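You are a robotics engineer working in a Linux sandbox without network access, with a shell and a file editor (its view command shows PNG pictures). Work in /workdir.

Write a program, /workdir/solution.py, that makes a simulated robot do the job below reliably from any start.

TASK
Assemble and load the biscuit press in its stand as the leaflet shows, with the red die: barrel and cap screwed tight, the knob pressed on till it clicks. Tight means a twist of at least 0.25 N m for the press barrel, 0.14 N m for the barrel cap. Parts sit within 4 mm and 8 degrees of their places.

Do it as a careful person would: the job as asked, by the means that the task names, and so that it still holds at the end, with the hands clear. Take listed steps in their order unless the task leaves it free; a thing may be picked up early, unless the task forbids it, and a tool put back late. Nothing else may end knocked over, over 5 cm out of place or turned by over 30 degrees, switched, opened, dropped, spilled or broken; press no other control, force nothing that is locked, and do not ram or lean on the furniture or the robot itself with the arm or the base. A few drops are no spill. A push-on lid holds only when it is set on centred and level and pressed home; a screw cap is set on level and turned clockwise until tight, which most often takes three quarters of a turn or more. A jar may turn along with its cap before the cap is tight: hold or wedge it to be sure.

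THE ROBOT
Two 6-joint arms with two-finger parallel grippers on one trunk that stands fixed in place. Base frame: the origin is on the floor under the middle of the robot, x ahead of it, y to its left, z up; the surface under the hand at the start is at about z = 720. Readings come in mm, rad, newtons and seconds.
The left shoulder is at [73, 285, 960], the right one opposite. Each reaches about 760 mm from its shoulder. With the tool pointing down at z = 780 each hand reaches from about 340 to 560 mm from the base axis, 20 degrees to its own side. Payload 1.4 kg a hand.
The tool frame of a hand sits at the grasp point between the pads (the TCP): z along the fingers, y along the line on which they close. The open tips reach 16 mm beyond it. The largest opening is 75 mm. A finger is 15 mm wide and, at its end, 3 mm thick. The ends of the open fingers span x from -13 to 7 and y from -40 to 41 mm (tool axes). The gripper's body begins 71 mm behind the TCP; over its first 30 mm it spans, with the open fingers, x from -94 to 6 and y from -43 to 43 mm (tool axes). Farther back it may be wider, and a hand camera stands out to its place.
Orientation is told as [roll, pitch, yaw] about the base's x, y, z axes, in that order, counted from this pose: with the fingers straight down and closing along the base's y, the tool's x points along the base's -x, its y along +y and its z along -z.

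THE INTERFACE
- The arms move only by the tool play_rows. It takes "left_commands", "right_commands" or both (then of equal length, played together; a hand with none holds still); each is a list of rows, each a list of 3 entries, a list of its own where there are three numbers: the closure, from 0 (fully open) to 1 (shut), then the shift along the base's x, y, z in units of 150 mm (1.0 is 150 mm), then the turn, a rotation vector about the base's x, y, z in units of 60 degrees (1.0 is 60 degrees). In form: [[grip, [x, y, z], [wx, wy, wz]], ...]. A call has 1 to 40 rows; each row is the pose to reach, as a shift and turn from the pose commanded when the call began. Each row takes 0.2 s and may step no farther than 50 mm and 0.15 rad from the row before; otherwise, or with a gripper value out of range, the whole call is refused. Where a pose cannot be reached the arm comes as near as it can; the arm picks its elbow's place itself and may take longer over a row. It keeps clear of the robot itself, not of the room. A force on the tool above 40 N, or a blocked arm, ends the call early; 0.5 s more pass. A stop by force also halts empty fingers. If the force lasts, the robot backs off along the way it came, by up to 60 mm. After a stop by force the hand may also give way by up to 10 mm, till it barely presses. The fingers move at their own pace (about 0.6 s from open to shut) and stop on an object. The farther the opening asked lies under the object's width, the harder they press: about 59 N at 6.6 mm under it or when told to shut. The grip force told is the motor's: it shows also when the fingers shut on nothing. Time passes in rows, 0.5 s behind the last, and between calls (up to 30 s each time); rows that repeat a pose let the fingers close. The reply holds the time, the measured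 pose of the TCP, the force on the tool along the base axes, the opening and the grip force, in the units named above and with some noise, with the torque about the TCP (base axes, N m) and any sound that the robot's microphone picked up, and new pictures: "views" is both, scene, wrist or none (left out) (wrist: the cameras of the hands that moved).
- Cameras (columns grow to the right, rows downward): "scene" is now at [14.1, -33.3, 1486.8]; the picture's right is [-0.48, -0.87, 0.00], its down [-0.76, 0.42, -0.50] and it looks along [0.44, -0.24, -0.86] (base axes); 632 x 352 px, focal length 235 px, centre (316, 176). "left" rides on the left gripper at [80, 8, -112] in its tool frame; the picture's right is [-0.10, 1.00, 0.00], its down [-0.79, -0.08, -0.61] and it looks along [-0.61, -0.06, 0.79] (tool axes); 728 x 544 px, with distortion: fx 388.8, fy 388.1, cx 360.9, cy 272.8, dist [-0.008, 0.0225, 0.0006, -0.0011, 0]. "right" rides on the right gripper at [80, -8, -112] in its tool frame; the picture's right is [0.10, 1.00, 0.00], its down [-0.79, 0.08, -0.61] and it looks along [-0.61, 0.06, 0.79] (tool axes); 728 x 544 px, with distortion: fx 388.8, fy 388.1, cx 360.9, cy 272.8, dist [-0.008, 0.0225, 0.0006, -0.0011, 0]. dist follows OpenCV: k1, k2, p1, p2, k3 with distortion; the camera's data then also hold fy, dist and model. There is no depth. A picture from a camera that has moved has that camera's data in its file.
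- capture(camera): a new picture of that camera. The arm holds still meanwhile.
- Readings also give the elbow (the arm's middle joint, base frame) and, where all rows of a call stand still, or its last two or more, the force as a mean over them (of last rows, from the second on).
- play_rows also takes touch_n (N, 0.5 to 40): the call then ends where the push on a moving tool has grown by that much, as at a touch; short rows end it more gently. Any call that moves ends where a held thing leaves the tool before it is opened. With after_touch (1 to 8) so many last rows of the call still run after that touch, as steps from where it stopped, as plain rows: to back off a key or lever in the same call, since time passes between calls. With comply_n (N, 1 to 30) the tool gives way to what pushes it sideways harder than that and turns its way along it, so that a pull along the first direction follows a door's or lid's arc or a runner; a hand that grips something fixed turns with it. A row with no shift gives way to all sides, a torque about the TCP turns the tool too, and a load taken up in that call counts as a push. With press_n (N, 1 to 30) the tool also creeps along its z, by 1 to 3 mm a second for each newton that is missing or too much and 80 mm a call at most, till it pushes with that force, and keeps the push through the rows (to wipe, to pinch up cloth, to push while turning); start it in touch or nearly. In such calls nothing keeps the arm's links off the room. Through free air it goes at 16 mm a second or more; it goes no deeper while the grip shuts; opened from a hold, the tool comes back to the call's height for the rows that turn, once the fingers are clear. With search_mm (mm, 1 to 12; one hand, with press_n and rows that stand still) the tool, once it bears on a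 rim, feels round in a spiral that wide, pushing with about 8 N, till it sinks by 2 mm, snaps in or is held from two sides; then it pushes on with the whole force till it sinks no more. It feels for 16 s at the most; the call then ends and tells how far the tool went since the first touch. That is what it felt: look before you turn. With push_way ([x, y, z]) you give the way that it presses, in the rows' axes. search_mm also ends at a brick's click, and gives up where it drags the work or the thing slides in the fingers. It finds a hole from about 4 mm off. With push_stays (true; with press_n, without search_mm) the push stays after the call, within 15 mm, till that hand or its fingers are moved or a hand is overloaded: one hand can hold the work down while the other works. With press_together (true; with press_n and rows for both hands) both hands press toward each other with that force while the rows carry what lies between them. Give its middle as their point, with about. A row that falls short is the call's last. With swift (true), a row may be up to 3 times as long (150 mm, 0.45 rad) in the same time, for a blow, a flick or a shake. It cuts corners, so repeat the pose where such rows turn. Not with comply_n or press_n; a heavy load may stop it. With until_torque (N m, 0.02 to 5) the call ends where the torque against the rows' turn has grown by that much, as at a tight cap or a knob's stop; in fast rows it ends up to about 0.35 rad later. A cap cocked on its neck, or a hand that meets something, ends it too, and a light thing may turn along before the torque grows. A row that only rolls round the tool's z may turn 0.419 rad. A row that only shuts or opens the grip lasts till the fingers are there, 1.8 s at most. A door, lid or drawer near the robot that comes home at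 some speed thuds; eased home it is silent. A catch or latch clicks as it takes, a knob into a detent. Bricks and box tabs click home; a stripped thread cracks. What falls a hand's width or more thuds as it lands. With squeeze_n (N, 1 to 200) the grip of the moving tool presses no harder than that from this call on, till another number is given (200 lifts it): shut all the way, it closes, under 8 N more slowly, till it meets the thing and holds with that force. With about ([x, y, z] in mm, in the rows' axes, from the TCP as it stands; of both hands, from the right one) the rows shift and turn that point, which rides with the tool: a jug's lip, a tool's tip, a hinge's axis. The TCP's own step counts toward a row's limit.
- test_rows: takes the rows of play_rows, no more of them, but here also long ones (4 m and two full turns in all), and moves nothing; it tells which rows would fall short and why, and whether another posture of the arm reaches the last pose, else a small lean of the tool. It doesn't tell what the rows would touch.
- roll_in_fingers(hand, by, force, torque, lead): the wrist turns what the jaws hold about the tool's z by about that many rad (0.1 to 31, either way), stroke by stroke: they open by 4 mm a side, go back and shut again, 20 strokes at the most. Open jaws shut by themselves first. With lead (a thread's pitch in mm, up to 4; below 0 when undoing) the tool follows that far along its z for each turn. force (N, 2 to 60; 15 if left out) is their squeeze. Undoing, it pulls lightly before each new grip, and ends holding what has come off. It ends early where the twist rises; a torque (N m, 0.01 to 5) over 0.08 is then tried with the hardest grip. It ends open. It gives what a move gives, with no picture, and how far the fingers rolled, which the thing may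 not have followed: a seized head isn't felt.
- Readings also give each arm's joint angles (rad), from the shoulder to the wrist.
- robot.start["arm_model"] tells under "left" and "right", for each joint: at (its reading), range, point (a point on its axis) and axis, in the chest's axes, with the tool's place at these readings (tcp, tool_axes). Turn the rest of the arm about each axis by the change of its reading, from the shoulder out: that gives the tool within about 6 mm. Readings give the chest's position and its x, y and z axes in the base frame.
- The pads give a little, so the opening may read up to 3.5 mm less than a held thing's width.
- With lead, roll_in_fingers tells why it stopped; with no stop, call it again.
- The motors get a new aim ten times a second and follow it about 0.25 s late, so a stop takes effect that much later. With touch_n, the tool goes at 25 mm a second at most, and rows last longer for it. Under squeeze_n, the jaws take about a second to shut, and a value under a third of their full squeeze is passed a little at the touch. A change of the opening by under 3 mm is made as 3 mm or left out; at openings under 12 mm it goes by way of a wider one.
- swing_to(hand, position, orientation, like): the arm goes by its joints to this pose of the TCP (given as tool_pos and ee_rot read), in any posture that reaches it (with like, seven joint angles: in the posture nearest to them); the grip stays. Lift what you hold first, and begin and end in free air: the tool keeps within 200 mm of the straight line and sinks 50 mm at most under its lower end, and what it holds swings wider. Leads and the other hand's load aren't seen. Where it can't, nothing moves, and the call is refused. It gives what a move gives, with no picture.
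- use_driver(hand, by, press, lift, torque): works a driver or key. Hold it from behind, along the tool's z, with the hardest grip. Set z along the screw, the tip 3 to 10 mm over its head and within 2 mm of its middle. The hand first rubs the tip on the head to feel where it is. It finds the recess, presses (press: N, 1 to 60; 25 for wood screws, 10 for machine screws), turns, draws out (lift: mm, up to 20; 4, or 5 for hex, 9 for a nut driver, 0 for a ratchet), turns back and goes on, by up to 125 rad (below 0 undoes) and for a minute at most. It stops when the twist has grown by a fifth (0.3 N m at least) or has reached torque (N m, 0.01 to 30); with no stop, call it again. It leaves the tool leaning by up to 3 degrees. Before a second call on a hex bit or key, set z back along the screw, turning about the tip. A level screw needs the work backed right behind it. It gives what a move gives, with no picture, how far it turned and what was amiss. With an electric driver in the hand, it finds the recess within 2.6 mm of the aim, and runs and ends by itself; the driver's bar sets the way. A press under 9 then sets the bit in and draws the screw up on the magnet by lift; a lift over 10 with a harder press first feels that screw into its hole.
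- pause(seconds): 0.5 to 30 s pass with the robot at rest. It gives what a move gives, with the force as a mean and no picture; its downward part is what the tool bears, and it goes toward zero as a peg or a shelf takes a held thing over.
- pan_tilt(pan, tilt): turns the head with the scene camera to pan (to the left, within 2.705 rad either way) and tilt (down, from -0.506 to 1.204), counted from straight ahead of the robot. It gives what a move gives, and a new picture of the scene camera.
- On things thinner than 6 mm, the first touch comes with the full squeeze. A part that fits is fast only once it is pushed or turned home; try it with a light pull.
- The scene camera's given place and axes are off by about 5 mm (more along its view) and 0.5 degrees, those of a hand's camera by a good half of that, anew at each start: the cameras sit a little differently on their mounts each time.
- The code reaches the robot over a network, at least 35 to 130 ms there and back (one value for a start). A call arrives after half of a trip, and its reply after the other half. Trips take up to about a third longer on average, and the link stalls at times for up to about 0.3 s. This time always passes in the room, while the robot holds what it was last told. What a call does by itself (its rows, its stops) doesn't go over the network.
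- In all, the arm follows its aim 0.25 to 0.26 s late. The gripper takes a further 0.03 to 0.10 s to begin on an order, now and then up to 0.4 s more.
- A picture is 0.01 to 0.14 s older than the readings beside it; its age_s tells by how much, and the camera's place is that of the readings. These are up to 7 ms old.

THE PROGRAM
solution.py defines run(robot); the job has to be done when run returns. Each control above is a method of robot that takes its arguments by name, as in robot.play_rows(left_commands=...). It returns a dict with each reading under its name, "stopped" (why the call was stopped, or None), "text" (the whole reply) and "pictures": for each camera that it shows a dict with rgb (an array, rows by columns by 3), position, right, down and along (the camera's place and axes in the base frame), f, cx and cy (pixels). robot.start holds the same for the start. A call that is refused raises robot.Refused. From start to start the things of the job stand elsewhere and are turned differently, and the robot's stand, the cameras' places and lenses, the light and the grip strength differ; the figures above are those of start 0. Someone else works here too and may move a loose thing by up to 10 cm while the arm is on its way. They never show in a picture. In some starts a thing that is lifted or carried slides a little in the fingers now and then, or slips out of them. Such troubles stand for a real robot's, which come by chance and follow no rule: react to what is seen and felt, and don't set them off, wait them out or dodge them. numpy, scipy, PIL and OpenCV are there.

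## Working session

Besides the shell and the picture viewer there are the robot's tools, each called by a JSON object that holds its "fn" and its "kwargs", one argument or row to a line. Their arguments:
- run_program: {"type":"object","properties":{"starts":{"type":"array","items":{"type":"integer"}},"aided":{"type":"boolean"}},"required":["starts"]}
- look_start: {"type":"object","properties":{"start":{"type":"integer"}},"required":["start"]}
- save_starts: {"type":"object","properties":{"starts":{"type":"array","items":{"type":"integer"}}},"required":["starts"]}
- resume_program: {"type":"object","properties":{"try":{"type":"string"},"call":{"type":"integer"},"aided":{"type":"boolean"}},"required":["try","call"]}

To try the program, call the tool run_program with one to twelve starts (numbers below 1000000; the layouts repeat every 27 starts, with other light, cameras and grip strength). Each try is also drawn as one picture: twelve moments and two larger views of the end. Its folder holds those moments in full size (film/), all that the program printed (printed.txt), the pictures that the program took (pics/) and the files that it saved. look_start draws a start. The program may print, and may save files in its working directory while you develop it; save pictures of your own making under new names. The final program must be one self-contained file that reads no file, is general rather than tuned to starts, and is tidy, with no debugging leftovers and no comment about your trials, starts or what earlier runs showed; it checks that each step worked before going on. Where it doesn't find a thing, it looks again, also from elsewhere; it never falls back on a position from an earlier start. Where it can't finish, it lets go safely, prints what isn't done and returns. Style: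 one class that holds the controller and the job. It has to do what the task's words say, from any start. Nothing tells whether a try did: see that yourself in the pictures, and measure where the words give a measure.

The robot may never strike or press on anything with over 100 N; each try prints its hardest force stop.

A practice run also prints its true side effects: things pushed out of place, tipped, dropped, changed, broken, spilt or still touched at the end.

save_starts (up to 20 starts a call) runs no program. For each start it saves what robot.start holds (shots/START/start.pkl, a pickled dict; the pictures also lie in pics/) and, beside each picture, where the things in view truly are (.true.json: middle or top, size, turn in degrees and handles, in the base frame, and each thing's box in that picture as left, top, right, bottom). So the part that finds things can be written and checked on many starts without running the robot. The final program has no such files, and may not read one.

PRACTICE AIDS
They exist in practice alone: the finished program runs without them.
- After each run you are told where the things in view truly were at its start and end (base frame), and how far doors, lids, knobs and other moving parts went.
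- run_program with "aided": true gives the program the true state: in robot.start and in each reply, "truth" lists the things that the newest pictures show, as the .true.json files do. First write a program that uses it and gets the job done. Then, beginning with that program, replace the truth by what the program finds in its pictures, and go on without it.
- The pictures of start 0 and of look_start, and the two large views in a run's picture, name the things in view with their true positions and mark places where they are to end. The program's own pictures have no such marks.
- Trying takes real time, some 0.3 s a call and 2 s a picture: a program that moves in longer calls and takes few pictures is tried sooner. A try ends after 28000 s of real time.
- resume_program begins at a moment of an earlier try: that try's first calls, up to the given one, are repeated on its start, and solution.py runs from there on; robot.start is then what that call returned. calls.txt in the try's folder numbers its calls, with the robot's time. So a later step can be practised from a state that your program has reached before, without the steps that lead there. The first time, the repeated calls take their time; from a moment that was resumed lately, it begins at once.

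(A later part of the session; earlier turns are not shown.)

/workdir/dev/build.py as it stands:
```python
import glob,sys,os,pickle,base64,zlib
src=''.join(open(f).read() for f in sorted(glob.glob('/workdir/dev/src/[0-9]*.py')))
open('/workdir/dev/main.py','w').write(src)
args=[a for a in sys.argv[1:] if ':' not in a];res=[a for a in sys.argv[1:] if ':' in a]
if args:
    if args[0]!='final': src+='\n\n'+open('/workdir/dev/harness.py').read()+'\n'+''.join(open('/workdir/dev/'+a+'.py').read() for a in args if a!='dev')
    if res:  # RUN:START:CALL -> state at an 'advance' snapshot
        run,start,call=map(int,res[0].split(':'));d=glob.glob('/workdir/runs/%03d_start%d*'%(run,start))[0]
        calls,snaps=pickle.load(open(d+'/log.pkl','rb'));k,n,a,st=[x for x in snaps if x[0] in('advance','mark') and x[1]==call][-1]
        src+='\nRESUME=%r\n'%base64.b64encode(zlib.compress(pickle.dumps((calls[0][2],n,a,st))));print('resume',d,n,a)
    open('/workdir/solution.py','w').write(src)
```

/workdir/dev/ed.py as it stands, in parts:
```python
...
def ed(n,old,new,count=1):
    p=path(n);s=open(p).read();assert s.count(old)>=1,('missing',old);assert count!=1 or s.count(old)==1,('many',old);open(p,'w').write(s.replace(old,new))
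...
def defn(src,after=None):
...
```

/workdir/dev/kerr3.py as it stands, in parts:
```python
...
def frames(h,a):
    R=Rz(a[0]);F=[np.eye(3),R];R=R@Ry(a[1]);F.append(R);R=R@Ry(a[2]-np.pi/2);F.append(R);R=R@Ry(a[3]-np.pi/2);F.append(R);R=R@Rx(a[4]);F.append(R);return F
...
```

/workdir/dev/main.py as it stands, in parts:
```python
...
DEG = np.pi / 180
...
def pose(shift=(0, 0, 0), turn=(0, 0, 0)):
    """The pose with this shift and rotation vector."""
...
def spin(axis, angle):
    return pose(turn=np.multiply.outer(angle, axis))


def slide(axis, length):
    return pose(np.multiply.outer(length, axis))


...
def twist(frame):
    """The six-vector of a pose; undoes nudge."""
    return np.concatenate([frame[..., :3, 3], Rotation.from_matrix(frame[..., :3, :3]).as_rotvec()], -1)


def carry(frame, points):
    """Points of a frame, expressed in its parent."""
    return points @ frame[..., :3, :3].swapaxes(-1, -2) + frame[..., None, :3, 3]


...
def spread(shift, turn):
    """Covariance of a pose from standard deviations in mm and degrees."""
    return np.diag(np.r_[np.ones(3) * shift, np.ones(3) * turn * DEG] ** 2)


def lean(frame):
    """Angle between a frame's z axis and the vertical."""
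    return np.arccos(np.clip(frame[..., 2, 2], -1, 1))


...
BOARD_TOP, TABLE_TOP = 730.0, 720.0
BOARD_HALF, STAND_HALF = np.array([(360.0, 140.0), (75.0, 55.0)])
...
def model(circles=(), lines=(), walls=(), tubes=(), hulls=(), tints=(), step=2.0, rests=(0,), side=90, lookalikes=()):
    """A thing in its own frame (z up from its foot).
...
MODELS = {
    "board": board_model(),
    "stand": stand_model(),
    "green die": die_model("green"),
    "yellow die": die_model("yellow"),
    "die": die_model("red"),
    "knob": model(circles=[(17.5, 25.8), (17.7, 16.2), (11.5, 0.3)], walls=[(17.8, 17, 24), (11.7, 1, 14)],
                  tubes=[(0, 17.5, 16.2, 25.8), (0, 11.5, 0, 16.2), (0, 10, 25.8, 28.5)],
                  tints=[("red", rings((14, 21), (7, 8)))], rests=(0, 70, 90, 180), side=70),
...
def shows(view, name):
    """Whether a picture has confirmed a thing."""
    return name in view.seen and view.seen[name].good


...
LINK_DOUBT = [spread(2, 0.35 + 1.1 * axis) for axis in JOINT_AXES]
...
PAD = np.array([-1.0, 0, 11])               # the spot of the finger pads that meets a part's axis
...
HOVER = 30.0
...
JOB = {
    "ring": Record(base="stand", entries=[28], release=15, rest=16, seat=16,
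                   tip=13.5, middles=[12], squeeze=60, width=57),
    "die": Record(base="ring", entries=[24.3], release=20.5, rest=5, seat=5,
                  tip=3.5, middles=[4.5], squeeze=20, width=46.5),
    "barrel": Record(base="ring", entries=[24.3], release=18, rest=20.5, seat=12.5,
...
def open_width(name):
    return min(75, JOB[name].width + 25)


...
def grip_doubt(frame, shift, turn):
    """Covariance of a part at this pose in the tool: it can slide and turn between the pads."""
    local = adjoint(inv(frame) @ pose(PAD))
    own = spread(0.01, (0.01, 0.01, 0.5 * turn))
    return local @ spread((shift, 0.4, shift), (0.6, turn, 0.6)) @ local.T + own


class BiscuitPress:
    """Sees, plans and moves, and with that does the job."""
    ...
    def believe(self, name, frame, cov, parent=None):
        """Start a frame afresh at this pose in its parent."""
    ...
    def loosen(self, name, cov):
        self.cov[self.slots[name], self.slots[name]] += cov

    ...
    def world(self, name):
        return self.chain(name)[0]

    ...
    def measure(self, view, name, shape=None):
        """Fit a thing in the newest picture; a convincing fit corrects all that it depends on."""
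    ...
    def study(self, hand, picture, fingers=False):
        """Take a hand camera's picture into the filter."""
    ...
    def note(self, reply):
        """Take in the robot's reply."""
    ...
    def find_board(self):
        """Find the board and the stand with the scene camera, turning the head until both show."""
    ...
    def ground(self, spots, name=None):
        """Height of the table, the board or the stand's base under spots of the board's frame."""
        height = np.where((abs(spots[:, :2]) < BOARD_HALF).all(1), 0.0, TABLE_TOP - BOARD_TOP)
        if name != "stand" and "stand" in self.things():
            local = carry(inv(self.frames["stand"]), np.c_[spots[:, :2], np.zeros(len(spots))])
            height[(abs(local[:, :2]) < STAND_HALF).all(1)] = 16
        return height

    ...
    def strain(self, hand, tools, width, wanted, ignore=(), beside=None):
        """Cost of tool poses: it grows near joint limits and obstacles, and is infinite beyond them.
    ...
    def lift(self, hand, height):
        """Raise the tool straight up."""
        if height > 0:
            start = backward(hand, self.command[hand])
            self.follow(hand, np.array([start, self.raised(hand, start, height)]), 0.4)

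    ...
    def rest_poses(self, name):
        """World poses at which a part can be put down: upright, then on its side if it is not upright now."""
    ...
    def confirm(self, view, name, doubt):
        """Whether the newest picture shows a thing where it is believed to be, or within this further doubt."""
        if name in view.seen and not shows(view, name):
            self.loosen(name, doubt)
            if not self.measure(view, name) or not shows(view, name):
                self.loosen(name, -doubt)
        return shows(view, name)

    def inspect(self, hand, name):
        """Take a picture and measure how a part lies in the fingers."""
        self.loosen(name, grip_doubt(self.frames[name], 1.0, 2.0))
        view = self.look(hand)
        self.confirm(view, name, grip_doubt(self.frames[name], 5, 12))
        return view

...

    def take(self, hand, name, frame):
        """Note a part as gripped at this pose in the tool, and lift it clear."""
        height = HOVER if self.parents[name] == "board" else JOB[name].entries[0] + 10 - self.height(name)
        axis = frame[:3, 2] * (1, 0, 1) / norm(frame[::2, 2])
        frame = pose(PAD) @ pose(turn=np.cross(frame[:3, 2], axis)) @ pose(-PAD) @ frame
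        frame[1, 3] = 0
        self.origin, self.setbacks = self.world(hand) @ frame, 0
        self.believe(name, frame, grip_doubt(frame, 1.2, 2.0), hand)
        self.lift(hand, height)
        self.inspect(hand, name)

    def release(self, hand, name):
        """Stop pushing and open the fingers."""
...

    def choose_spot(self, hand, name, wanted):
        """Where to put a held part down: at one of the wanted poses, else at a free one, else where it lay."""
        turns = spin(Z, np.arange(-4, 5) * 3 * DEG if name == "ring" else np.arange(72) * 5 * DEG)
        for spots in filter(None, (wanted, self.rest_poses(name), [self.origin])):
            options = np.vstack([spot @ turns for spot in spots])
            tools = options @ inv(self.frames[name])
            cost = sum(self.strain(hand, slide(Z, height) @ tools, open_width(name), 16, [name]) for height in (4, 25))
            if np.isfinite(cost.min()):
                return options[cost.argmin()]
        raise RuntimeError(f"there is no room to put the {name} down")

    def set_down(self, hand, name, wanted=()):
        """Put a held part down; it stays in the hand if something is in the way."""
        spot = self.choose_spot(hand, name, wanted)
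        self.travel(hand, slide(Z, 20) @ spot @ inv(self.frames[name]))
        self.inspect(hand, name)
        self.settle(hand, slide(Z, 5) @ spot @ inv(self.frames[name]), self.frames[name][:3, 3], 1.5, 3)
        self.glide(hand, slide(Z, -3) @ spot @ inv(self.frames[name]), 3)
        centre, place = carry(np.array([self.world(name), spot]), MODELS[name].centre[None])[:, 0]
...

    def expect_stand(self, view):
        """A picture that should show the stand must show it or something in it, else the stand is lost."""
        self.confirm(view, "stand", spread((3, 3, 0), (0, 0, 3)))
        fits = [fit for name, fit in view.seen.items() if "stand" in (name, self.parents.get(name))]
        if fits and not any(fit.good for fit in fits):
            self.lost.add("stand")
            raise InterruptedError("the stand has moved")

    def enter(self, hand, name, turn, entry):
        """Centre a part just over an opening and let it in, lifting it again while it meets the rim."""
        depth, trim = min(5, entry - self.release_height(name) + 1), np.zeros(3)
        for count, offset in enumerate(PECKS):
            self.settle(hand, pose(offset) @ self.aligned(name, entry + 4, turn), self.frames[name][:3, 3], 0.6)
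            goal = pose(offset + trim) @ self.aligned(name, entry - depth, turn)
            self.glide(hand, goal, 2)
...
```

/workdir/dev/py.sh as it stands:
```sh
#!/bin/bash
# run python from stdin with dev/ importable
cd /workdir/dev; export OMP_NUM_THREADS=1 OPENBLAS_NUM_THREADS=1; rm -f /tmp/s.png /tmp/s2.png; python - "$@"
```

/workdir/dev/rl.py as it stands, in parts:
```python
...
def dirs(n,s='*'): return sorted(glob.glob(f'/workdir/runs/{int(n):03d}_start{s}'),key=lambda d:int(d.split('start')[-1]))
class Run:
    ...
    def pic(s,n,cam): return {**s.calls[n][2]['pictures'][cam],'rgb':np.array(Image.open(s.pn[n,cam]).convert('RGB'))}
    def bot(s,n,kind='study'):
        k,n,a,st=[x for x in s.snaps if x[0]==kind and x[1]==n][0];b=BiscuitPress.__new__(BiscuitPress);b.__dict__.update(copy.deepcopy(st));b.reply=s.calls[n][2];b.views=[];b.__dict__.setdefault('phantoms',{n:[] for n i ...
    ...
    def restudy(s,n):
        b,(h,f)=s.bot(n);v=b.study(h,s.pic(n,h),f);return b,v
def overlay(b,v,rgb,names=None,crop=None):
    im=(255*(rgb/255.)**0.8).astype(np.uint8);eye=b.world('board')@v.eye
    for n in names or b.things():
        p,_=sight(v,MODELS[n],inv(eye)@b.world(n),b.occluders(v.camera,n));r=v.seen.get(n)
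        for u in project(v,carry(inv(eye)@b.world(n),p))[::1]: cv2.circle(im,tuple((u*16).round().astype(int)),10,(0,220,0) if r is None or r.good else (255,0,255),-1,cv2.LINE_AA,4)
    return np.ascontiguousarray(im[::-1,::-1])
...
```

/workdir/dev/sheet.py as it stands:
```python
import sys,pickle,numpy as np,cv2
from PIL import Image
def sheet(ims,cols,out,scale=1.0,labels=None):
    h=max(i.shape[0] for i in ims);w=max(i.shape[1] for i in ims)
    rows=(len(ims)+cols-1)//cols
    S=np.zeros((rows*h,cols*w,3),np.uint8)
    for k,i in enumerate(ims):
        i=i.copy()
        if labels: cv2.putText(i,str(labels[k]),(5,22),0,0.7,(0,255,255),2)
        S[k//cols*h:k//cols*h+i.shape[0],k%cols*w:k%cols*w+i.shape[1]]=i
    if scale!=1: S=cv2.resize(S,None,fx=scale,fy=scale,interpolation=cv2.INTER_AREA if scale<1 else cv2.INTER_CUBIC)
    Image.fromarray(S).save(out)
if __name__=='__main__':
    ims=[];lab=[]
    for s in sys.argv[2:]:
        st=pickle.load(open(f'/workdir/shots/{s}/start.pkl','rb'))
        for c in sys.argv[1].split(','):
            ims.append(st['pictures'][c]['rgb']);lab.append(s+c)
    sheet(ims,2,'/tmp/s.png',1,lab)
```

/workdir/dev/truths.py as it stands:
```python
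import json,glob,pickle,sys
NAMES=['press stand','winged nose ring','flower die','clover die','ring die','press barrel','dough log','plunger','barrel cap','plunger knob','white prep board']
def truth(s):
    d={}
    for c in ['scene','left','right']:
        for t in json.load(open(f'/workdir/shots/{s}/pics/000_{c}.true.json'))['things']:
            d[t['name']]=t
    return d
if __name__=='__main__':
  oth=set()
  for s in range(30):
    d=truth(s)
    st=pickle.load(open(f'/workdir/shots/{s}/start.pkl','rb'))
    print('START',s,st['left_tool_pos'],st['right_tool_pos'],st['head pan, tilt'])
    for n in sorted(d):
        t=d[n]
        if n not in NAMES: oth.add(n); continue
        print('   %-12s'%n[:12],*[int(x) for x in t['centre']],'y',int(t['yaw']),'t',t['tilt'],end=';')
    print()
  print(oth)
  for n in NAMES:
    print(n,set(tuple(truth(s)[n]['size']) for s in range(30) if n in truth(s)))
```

```bash
cd /workdir/dev; cat ed.py; ./py.sh <<'E'
from ed import *
ed(5,'''        """Height of the table, the board or the stand's base under spots of the board's frame."""
        height = np.where((abs(spots[:, :2]) < BOARD_HALF).all(1), 0.0, TABLE_TOP - BOARD_TOP)
''','''        """Height of the table, the board or the stand's base under spots of the board's frame."""
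        borne = BOARD_HALF + STAND_HALF.min() * (name == "stand")      # the stand may jut far over the edge
        height = np.where((abs(spots[:, :2]) < borne).all(1), 0.0, TABLE_TOP - BOARD_TOP)
''')
ed(2,'''model(circles=[(17.5, 25.8), (17.7, 16.2), (11.5, 0.3)], walls=[(17.8, 17, 24), (11.7, 1, 14)],
                  tubes=[(0, 17.5, 16.2, 25.8), (0, 11.5, 0, 16.2), (0, 10, 25.8, 28.5)],''',
'''model(circles=[(17.5, 25.8), (17.7, 16.2), (11.7, 12), (11.5, 0.3)], walls=[(17.8, 17, 24), (11.7, 1, 12)],
                  tubes=[(0, 17.5, 16.2, 25.8), (0, 14, 14, 16.2), (0, 11.5, 0, 14), (0, 10, 25.8, 28.5)],''')
defn('''    def take(self, hand, name, frame):
        """Note a part as gripped at this pose in the tool, and lift it clear; the pads may have squared it."""
        height = HOVER if self.parents[name] == "board" else JOB[name].entries[0] + 10 - self.height(name)
        axis = frame[:3, 2] * (1, 0, 1) / norm(frame[::2, 2])
        square = pose(PAD) @ pose(turn=np.cross(frame[:3, 2], axis)) @ pose(-PAD) @ frame
        square[1, 3] = 0
        askew = twist(inv(square) @ frame)
        self.origin, self.setbacks = self.world(hand) @ frame, 0
        self.believe(name, square, grip_doubt(square, 1.2, 2.0) + np.outer(askew, askew), hand)
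        self.lift(hand, height)
        self.inspect(hand, name)
''')
defn('''    def choose_spot(self, hand, name, wanted):
        """Where to put a held part down: at one of the wanted poses, else at a free one, else where it lay.

        The part leans a little if the hand has no room otherwise.
        """
        turns = spin(Z, np.arange(-4, 5) * 3 * DEG if name == "ring" else np.arange(72) * 5 * DEG)
        choices = filter(None, (wanted, self.rest_poses(name), [self.origin]))
        for spots, tilt in product(choices, np.array([0, 8, -8, 16, -16]) * DEG):
            flat = np.vstack([spot @ turns for spot in spots])
            leaning = flat @ spin(self.frames[name][1, :3], tilt)
            lowest = carry(np.array([flat, leaning]), MODELS[name].skin)[..., 2].min(-1)
            options = slide(Z, lowest[0] - lowest[1]) @ leaning
            tools = options @ inv(self.frames[name])
            cost = sum(self.strain(hand, slide(Z, height) @ tools, open_width(name), 16, [name]) for height in (4, 25))
            if np.isfinite(cost.min()):
                return options[cost.argmin()]
        raise RuntimeError(f"there is no room to put the {name} down")
''')
defn('''    def expect_stand(self, view):
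        """A picture must show the press. If little of it fits, the arm is doubted too; if nothing does, it is lost."""
        press = [name for name in view.seen if "stand" in (name, self.parents.get(name))]
        self.confirm(view, "stand", spread((3, 3, 0), (0, 0, 3)))
        if 2 * sum(shows(view, name) for name in press) < len(press):
            for j in range(6):
                self.loosen((view.camera[0], j), 0.3 * LINK_DOUBT[j])
            self.loosen("stand", spread((3, 3, 0), (0, 0, 1)))
            for name in press:
                self.measure(view, name)
            if not any(shows(view, name) for name in press):
                self.lost.add("stand")
                raise InterruptedError("the stand has moved")
''')
E
python build.py dev; ./py.sh <<'E'
from rl import *
np.set_printoptions(precision=2,suppress=True,linewidth=220)
r=Run(33,63)
for n in (454,491,527):
  for k in range(2):
    b,v=r.restudy(n); print(n,{k:round(x.support,2) for k,x in v.seen.items()}, b.world('cap')[:3,3])
    b.expect_stand(v); print('  ',{k:round(x.support,2) for k,x in v.seen.items()}, b.world('cap')[:3,3], b.height('plunger'))
r=Run(33,76)
ims=[]
b1,_=r.bot(457,'studied'); b,(h,f)=r.bot(464)
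snap=[x for x in r.snaps if x[1]<=461][-1]
# pose of the knob in the tool at the clasp
b1.note(r.calls[462][2]); fr=inv(b1.world('right'))@b1.world('knob'); sq=b.frames['knob']
fr=fr@spin(Z,-np.arctan2(*(inv(fr)@sq)[1::-1,0])*-1)
print(twist(inv(sq)@fr)*[1,1,1,57,57,57])
for k in range(3):
    b,(h,f)=r.bot(464); a=twist(inv(sq)@fr); b.loosen('knob',np.outer(a,a)); v=b.study(h,r.pic(464,h)); x=v.seen['knob']
    print(x.support,x.surprise,lean(b.world('knob'))/DEG,b.frames['knob'][:3,3]); 
    ims.append(overlay(b,v,r.pic(464,'right')['rgb'])[230:420,260:480])
    s=b.choose_spot(h,'knob',()); print(s[:3,3],lean(s)/DEG)
b,v=r.restudy(464); b.frames['knob']=sq@spin(sq[1,:3],-12*DEG)
for sg in (1,-1):
    b.frames['knob']=pose(PAD)@spin(Y,sg*14*DEG)@pose(-PAD)@sq; s=b.choose_spot(h,'knob',()); print(lean(b.frames['knob'])/DEG,s[:3,3],lean(s)/DEG)
sheet(ims,3,'/tmp/s.png',2.2,list(range(3)))
E
```

```text
"ed(file, old, new) and defn(file, source of a def replacing the one of the same name)"
import re,glob
def path(n): return glob.glob('/workdir/dev/src/%s*.py'%n)[0]
def ed(n,old,new,count=1):
    p=path(n);s=open(p).read();assert s.count(old)>=1,('missing',old);assert count!=1 or s.count(old)==1,('many',old);open(p,'w').write(s.replace(old,new))
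def span(s,name,ind):
    m=re.search(r'^%sdef %s\('%(ind,name),s,re.M)
    if not m: return None
    e=re.search(r'\n\n+(?= {0,%d}\S)|\n*\Z'%len(ind),s[m.start():]);return m.start(),m.start()+e.start()
def defn(src,after=None):
    src=src.strip('\n');ind,name=re.match(r'( *)def (\w+)',src).groups()
    for p in sorted(glob.glob('/workdir/dev/src/*.py')):
        s=open(p).read();sp=span(s,name,ind)
        if sp: open(p,'w').write(s[:sp[0]]+src+s[sp[1]:]);return
    for p in sorted(glob.glob('/workdir/dev/src/*.py')):
        s=open(p).read();sp=after and span(s,after,ind)
        if sp: open(p,'w').write(s[:sp[1]]+('\n\n' if ind else '\n\n\n')+src+s[sp[1]:]);return
    raise KeyError(name)
def rm(name,ind='    '):
    for p in sorted(glob.glob('/workdir/dev/src/*.py')):
        s=open(p).read();sp=span(s,name,ind)
        if sp: open(p,'w').write(s[:sp[0]].rstrip('\n')+s[sp[1]:]);return
    raise KeyError(name)
454 {'cap': np.float64(0.18), 'barrel': np.float64(0.28), 'plunger': np.float64(0.23)} [ 283.66 -102.15  846.14]
   {'cap': np.float64(0.76), 'barrel': np.float64(0.72), 'plunger': np.float64(0.5)} [281.63 -98.37 846.78] 71.00387756750501
454 {'cap': np.float64(0.19), 'barrel': np.float64(0.3), 'plunger': np.float64(0.23)} [ 283.66 -102.15  846.14]
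   {'cap': np.float64(0.76), 'barrel': np.float64(0.71), 'plunger': np.float64(0.54)} [281.63 -98.39 846.79] 71.00425962284578
491 {'stand': np.float64(0.52), 'board': np.float64(0.96), 'cap': np.float64(0.08), 'barrel': np.float64(0.13), 'ring': np.float64(0.21), 'plunger': np.float64(0.18)} [281.66 -92.16 847.79]
   {'stand': np.float64(0.53), 'board': np.float64(0.96), 'cap': np.float64(0.17), 'barrel': np.float64(0.2), 'ring': np.float64(0.2), 'plunger': np.float64(0.5)} [284.52 -96.11 847.76] 71.39715313950217
491 {'stand': np.float64(0.52), 'board': np.float64(0.96), 'cap': np.float64(0.07), 'barrel': np.float64(0.16), 'ring': np.float64(0.2), 'plunger': np.float64(0.21)} [281.66 -92.18 847.79]
   {'stand': np.float64(0.49), 'board': np.float64(0.96), 'cap': np.float64(0.17), 'barrel': np.float64(0.18), 'ring': np.float64(0.19), 'plunger': np.float64(0.36)} [280.37 -91.83 847.79] 71.3056982561859
527 {'stand': np.float64(0.42), 'board': np.float64(1.0), 'cap': np.float64(0.15), 'barrel': np.float64(0.18), 'ring': np.float64(0.24), 'plunger': np.float64(0.51)} [282.19 -92.58 847.87]
   {'stand': np.float64(0.46), 'board': np.float64(1.0), 'cap': np.float64(0.54), 'barrel': np.float64(0.35), 'ring': np.float64(0.33), 'plunger': np.float64(0.21)} [282.48 -99.08 847.84] 75.14630250551465
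527 {'stand': np.float64(0.42), 'board': np.float64(1.0), 'cap': np.float64(0.14), 'barrel': np.float64(0.17), 'ring': np.float64(0.24), 'plunger': np.float64(0.51)} [282.2  -92.61 847.87]
   {'stand': np.float64(0.47), 'board': np.float64(1.0), 'cap': np.float64(0.53), 'barrel': np.float64(0.36), 'ring': np.float64(0.34), 'plunger': np.float64(0.12)} [283.19 -99.24 847.86] 75.18565911097062
[-1.58  2.28  0.16  6.37  5.27  0.3 ]
0.7894736842105263 3.8820946903558293 3.065253693216512 [16.96  3.08 24.1 ]
[381.61  78.61 730.  ] 1.8489670275773655e-05
0.8242289555768493 4.683282594090824 2.5768940357076606 [17.09  3.21 23.64]
[381.61  78.61 730.  ] 1.8509371581603237e-05
0.78125 3.795981796850903 3.1583598465169915 [16.95  3.07 24.17]
[381.61  78.61 730.  ] 1.8509371581603237e-05
109.21204702663748 [ 571.76 -113.08  731.58] 7.999993015595213
137.2120414938939 [381.61  78.6  730.  ] 1.8509371581603237e-05
```

View /tmp/s.png

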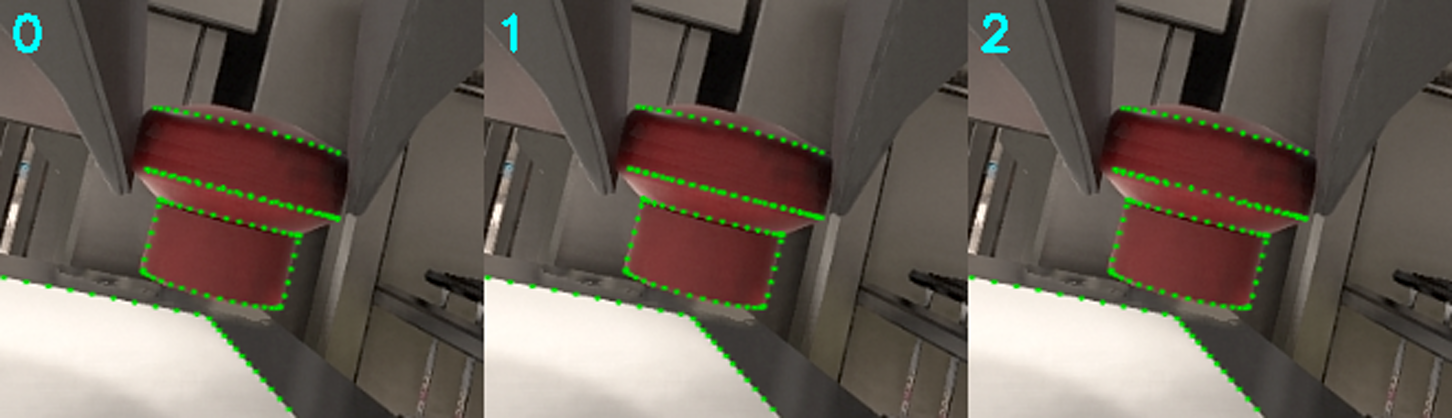

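```bash
cd /workdir/dev; ./py.sh <<'E'
from ed import *
ed(8,'''            for name in press:
                self.measure(view, name)
''','''            for name in sorted(press, key=lambda name: shows(view, name)):
                self.measure(view, name)
''')
E
python build.py dev; ./py.sh <<'E'
from rl import *
np.set_printoptions(precision=2,suppress=True,linewidth=220)
r=Run(33,63)
for n in (454,491,527,562):
  for k in range(2):
    b,v=r.restudy(n); print(n,{k:round(float(x.support),2) for k,x in v.seen.items()}, b.world('cap')[:3,3])
    b.expect_stand(v); print('  ',{k:round(float(x.support),2) for k,x in v.seen.items()}, b.world('cap')[:3,3], b.height('plunger'))
E
cat t_board.py | head -30; cat t_find.py
```

```text
454 {'cap': 0.18, 'barrel': 0.28, 'plunger': 0.23} [ 283.66 -102.15  846.14]
   {'cap': 0.76, 'barrel': 0.72, 'plunger': 0.5} [281.63 -98.37 846.78] 71.00387756750501
454 {'cap': 0.19, 'barrel': 0.3, 'plunger': 0.23} [ 283.66 -102.15  846.14]
   {'cap': 0.76, 'barrel': 0.71, 'plunger': 0.54} [281.63 -98.39 846.79] 71.00425962284578
491 {'stand': 0.52, 'board': 0.96, 'cap': 0.08, 'barrel': 0.13, 'ring': 0.21, 'plunger': 0.18} [281.66 -92.16 847.79]
   {'stand': 0.45, 'board': 0.96, 'cap': 0.86, 'barrel': 0.77, 'ring': 0.68, 'plunger': 0.56} [282.   -94.44 847.81] 71.27813407807218
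491 {'stand': 0.52, 'board': 0.96, 'cap': 0.08, 'barrel': 0.16, 'ring': 0.2, 'plunger': 0.18} [281.66 -92.18 847.79]
   {'stand': 0.44, 'board': 0.96, 'cap': 0.86, 'barrel': 0.76, 'ring': 0.68, 'plunger': 0.56} [282.   -94.43 847.81] 71.2776031446856
527 {'stand': 0.42, 'board': 1.0, 'cap': 0.15, 'barrel': 0.17, 'ring': 0.23, 'plunger': 0.51} [282.19 -92.58 847.87]
   {'stand': 0.44, 'board': 1.0, 'cap': 0.88, 'barrel': 0.8, 'ring': 0.68, 'plunger': 0.17} [282.04 -94.54 847.9 ] 74.91052384719023
527 {'stand': 0.42, 'board': 1.0, 'cap': 0.14, 'barrel': 0.17, 'ring': 0.23, 'plunger': 0.51} [282.19 -92.59 847.87]
   {'stand': 0.44, 'board': 1.0, 'cap': 0.88, 'barrel': 0.82, 'ring': 0.69, 'plunger': 0.14} [282.04 -94.53 847.9 ] 74.92914503192105
562 {'stand': 0.49, 'board': 1.0, 'cap': 0.15, 'barrel': 0.22, 'ring': 0.22, 'plunger': 0.18} [283.08 -93.47 847.92]
   {'stand': 0.52, 'board': 1.0, 'cap': 0.84, 'barrel': 0.74, 'ring': 0.66, 'plunger': 0.46} [282.26 -95.19 847.93] 76.07061216906209
562 {'stand': 0.49, 'board': 1.0, 'cap': 0.15, 'barrel': 0.22, 'ring': 0.22, 'plunger': 0.15} [283.08 -93.47 847.92]
   {'stand': 0.52, 'board': 1.0, 'cap': 0.84, 'barrel': 0.75, 'ring': 0.66, 'plunger': 0.46} [282.26 -95.19 847.93] 76.06301008138337
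import sys,time,pickle;sys.path.insert(0,'/workdir/dev')
from main import *
from truths import truth
np.set_printoptions(precision=1,suppress=True,linewidth=200)
for s in range(0,30,3):
    st=pickle.load(open(f'shots/{s}/start.pkl','rb'));T=truth(s)
    b=BiscuitPress(Record(start=st,pan_tilt=lambda **k:st));t=time.time()
    try:b.find_board()
    except RuntimeError as e: print(e)
    print(s,'%.1fs'%(time.time()-t),*[(b.world(n)[:2,3]-T[m]['centre'][:2],round((twist(b.world(n))[5]/DEG-T[m]['yaw']+90)%180-90)) for n,m in (('board','white prep board'),('stand','press stand')) if n in b.frames])
from rl import *
import os
for d in [d for n in sys.argv[1].split(',') for d in dirs(n)]:
    if len(sys.argv)>2 and d.split('start')[-1] not in sys.argv[2].split(',') or not os.path.exists(d+'/log.pkl'): continue
    r=Run(d);L=r.looks()[:10];b,_=r.bot(L[0][0]);b.lost=set();b.sounds=[];views=[];prev=L[0][0]
    for n,h in L:
        for i in range(prev,n+1): b.note(r.calls[i][2])
        prev=n;views.append(b.study(h,r.pic(n,h),r.bot(n)[1][1]))
    out=[];t=time.time();V=BiscuitPress.verify
    for name in MODELS:
        if name in b.frames: continue
        sc=[];b.verify=lambda *a:(sc.append(V(b,*a)),sc[-1])[1]
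        ok=b.find(name,views)
        sc=[b.likeliest(name,[x]) for x in sc if x[0]>0]
        sc.sort(key=lambda x:-x[0]);c=lambda f:carry(f,MODELS[name].centre[None])[0]
        second=next((x[0] for x in sc if norm(c(x[1])-c(sc[0][1]))>20),0)
        e=terr(b,r.start,name) if ok else None
        out.append('%s %.2f/%.2f'%(name.replace(' die','')[:3],sc[0][0] if sc else 0,second)+(' MISSING' if not ok else ' BAD %s %.0f'%e if norm(e[0])>5 or abs(e[1])>6 else ''))
    print(d.split('/')[-1],'%.0fs'%(time.time()-t),' | '.join(out),flush=True)
```

```bash
cd /workdir/dev; ./py.sh <<'E'
from rl import *
np.set_printoptions(precision=1,suppress=True,linewidth=220)
for run in (30,32,33):
  for d in dirs(run):
    r=Run(d); T=truth(r.start%27)
    n=[i for i,c in enumerate(r.calls) if c[0]=='pan_tilt'][0]
    rep={**r.calls[n][2],'pictures':{'scene':r.pic(n,'scene')}}
    b=BiscuitPress(Record(start=r.calls[0][2],pan_tilt=lambda **k:rep))
    try:b.find_board()
    except RuntimeError as e: print(e); continue
    B=T['white prep board'];Bp=pose([*B['centre'][:2],730],Z*B['yaw']*DEG)
    tr=carry(inv(Bp),np.array([T['press stand']['centre']]))[0]-(0,0,14)
    print(r.start,b.frames['stand'][:3,3]-tr,tr[:2],(b.world('board')[:2,3]-B['centre'][:2]),end=' | ')
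E
```

```text
2 [-2.2 -0.  -0. ] [ 72.2 102.9] [ 4.8 -5. ] | 3 [-2.6 -1.4  0. ] [ -0.3 -20. ] [ 4.1 -2. ] | 11 [-0.2 -0.6 -0. ] [15.7 34.2] [5.2 2.6] | 12 [-0.1  0.4 -0. ] [ -0.3 -20. ] [-2.5  4.8] | 16 [-0.6 -0.1 -0. ] [ 51.1 111.9] [ 0.1 -8.4] | 24 [-0.3 -1.6  0. ] [91.2 -8.4] [7.3 7.6] | 25 [-0.6 -0.1  0. ] [244.  61.] [1.1 1.5] | 52 [-1.3  1.1 -0. ] [244.  61.] [-3.8  4.6] | 58 [-0.2 -0.  -0. ] [ -0. -20.] [ 3.7 -0.9] | 59 [ 1.7 -1.1  0. ] [56.2 33.1] [1.3 4.6] | 62 [-1.6 -0.4  0. ] [-11. -86.] [ 1.  -0.5] | 64 [-0.5 -1.2  0. ] [ 17. -85.] [3.1 5.5] | 67 [ 2.2 -1.9  0. ] [121.  -82.8] [ 8.3 -0.7] | 76 [-1.1  0.1 -0. ] [12.2 -5.9] [-5.  10.6] | 77 [-0.4 -0.6 -0. ] [11. 65.] [-6.7 -1.2] | 80 [ 0.1 -0.4 -0. ] [ 53. 114.] [-3.6  2.3] | 54 [-1.  -0.3 -0. ] [  0. -20.] [-0.9 -2.8] | 55 [ 0.2 -0.8  0. ] [-36.1 -64.4] [3.6 2.6] | 60 [-1.5  1.9 -0. ] [177.5 131.3] [ 4.7 -2.9] | 61 [ 0.7 -0.2 -0. ] [ -6.9 107.9] [-1.1  6.1] | 63 [ 0.1 -1.6  0. ] [112.5 -85. ] [5.3 3.3] | 68 [ 0.8 -2.2  0. ] [-70.8 -63.1] [4.5 2.3] | 76 [-0.1 -0.3  0. ] [12.2 -5.9] [-5.  10.6] | 79 [-1.2  1.2 -0. ] [244.  61.] [-4.8 -2.9] | 
```

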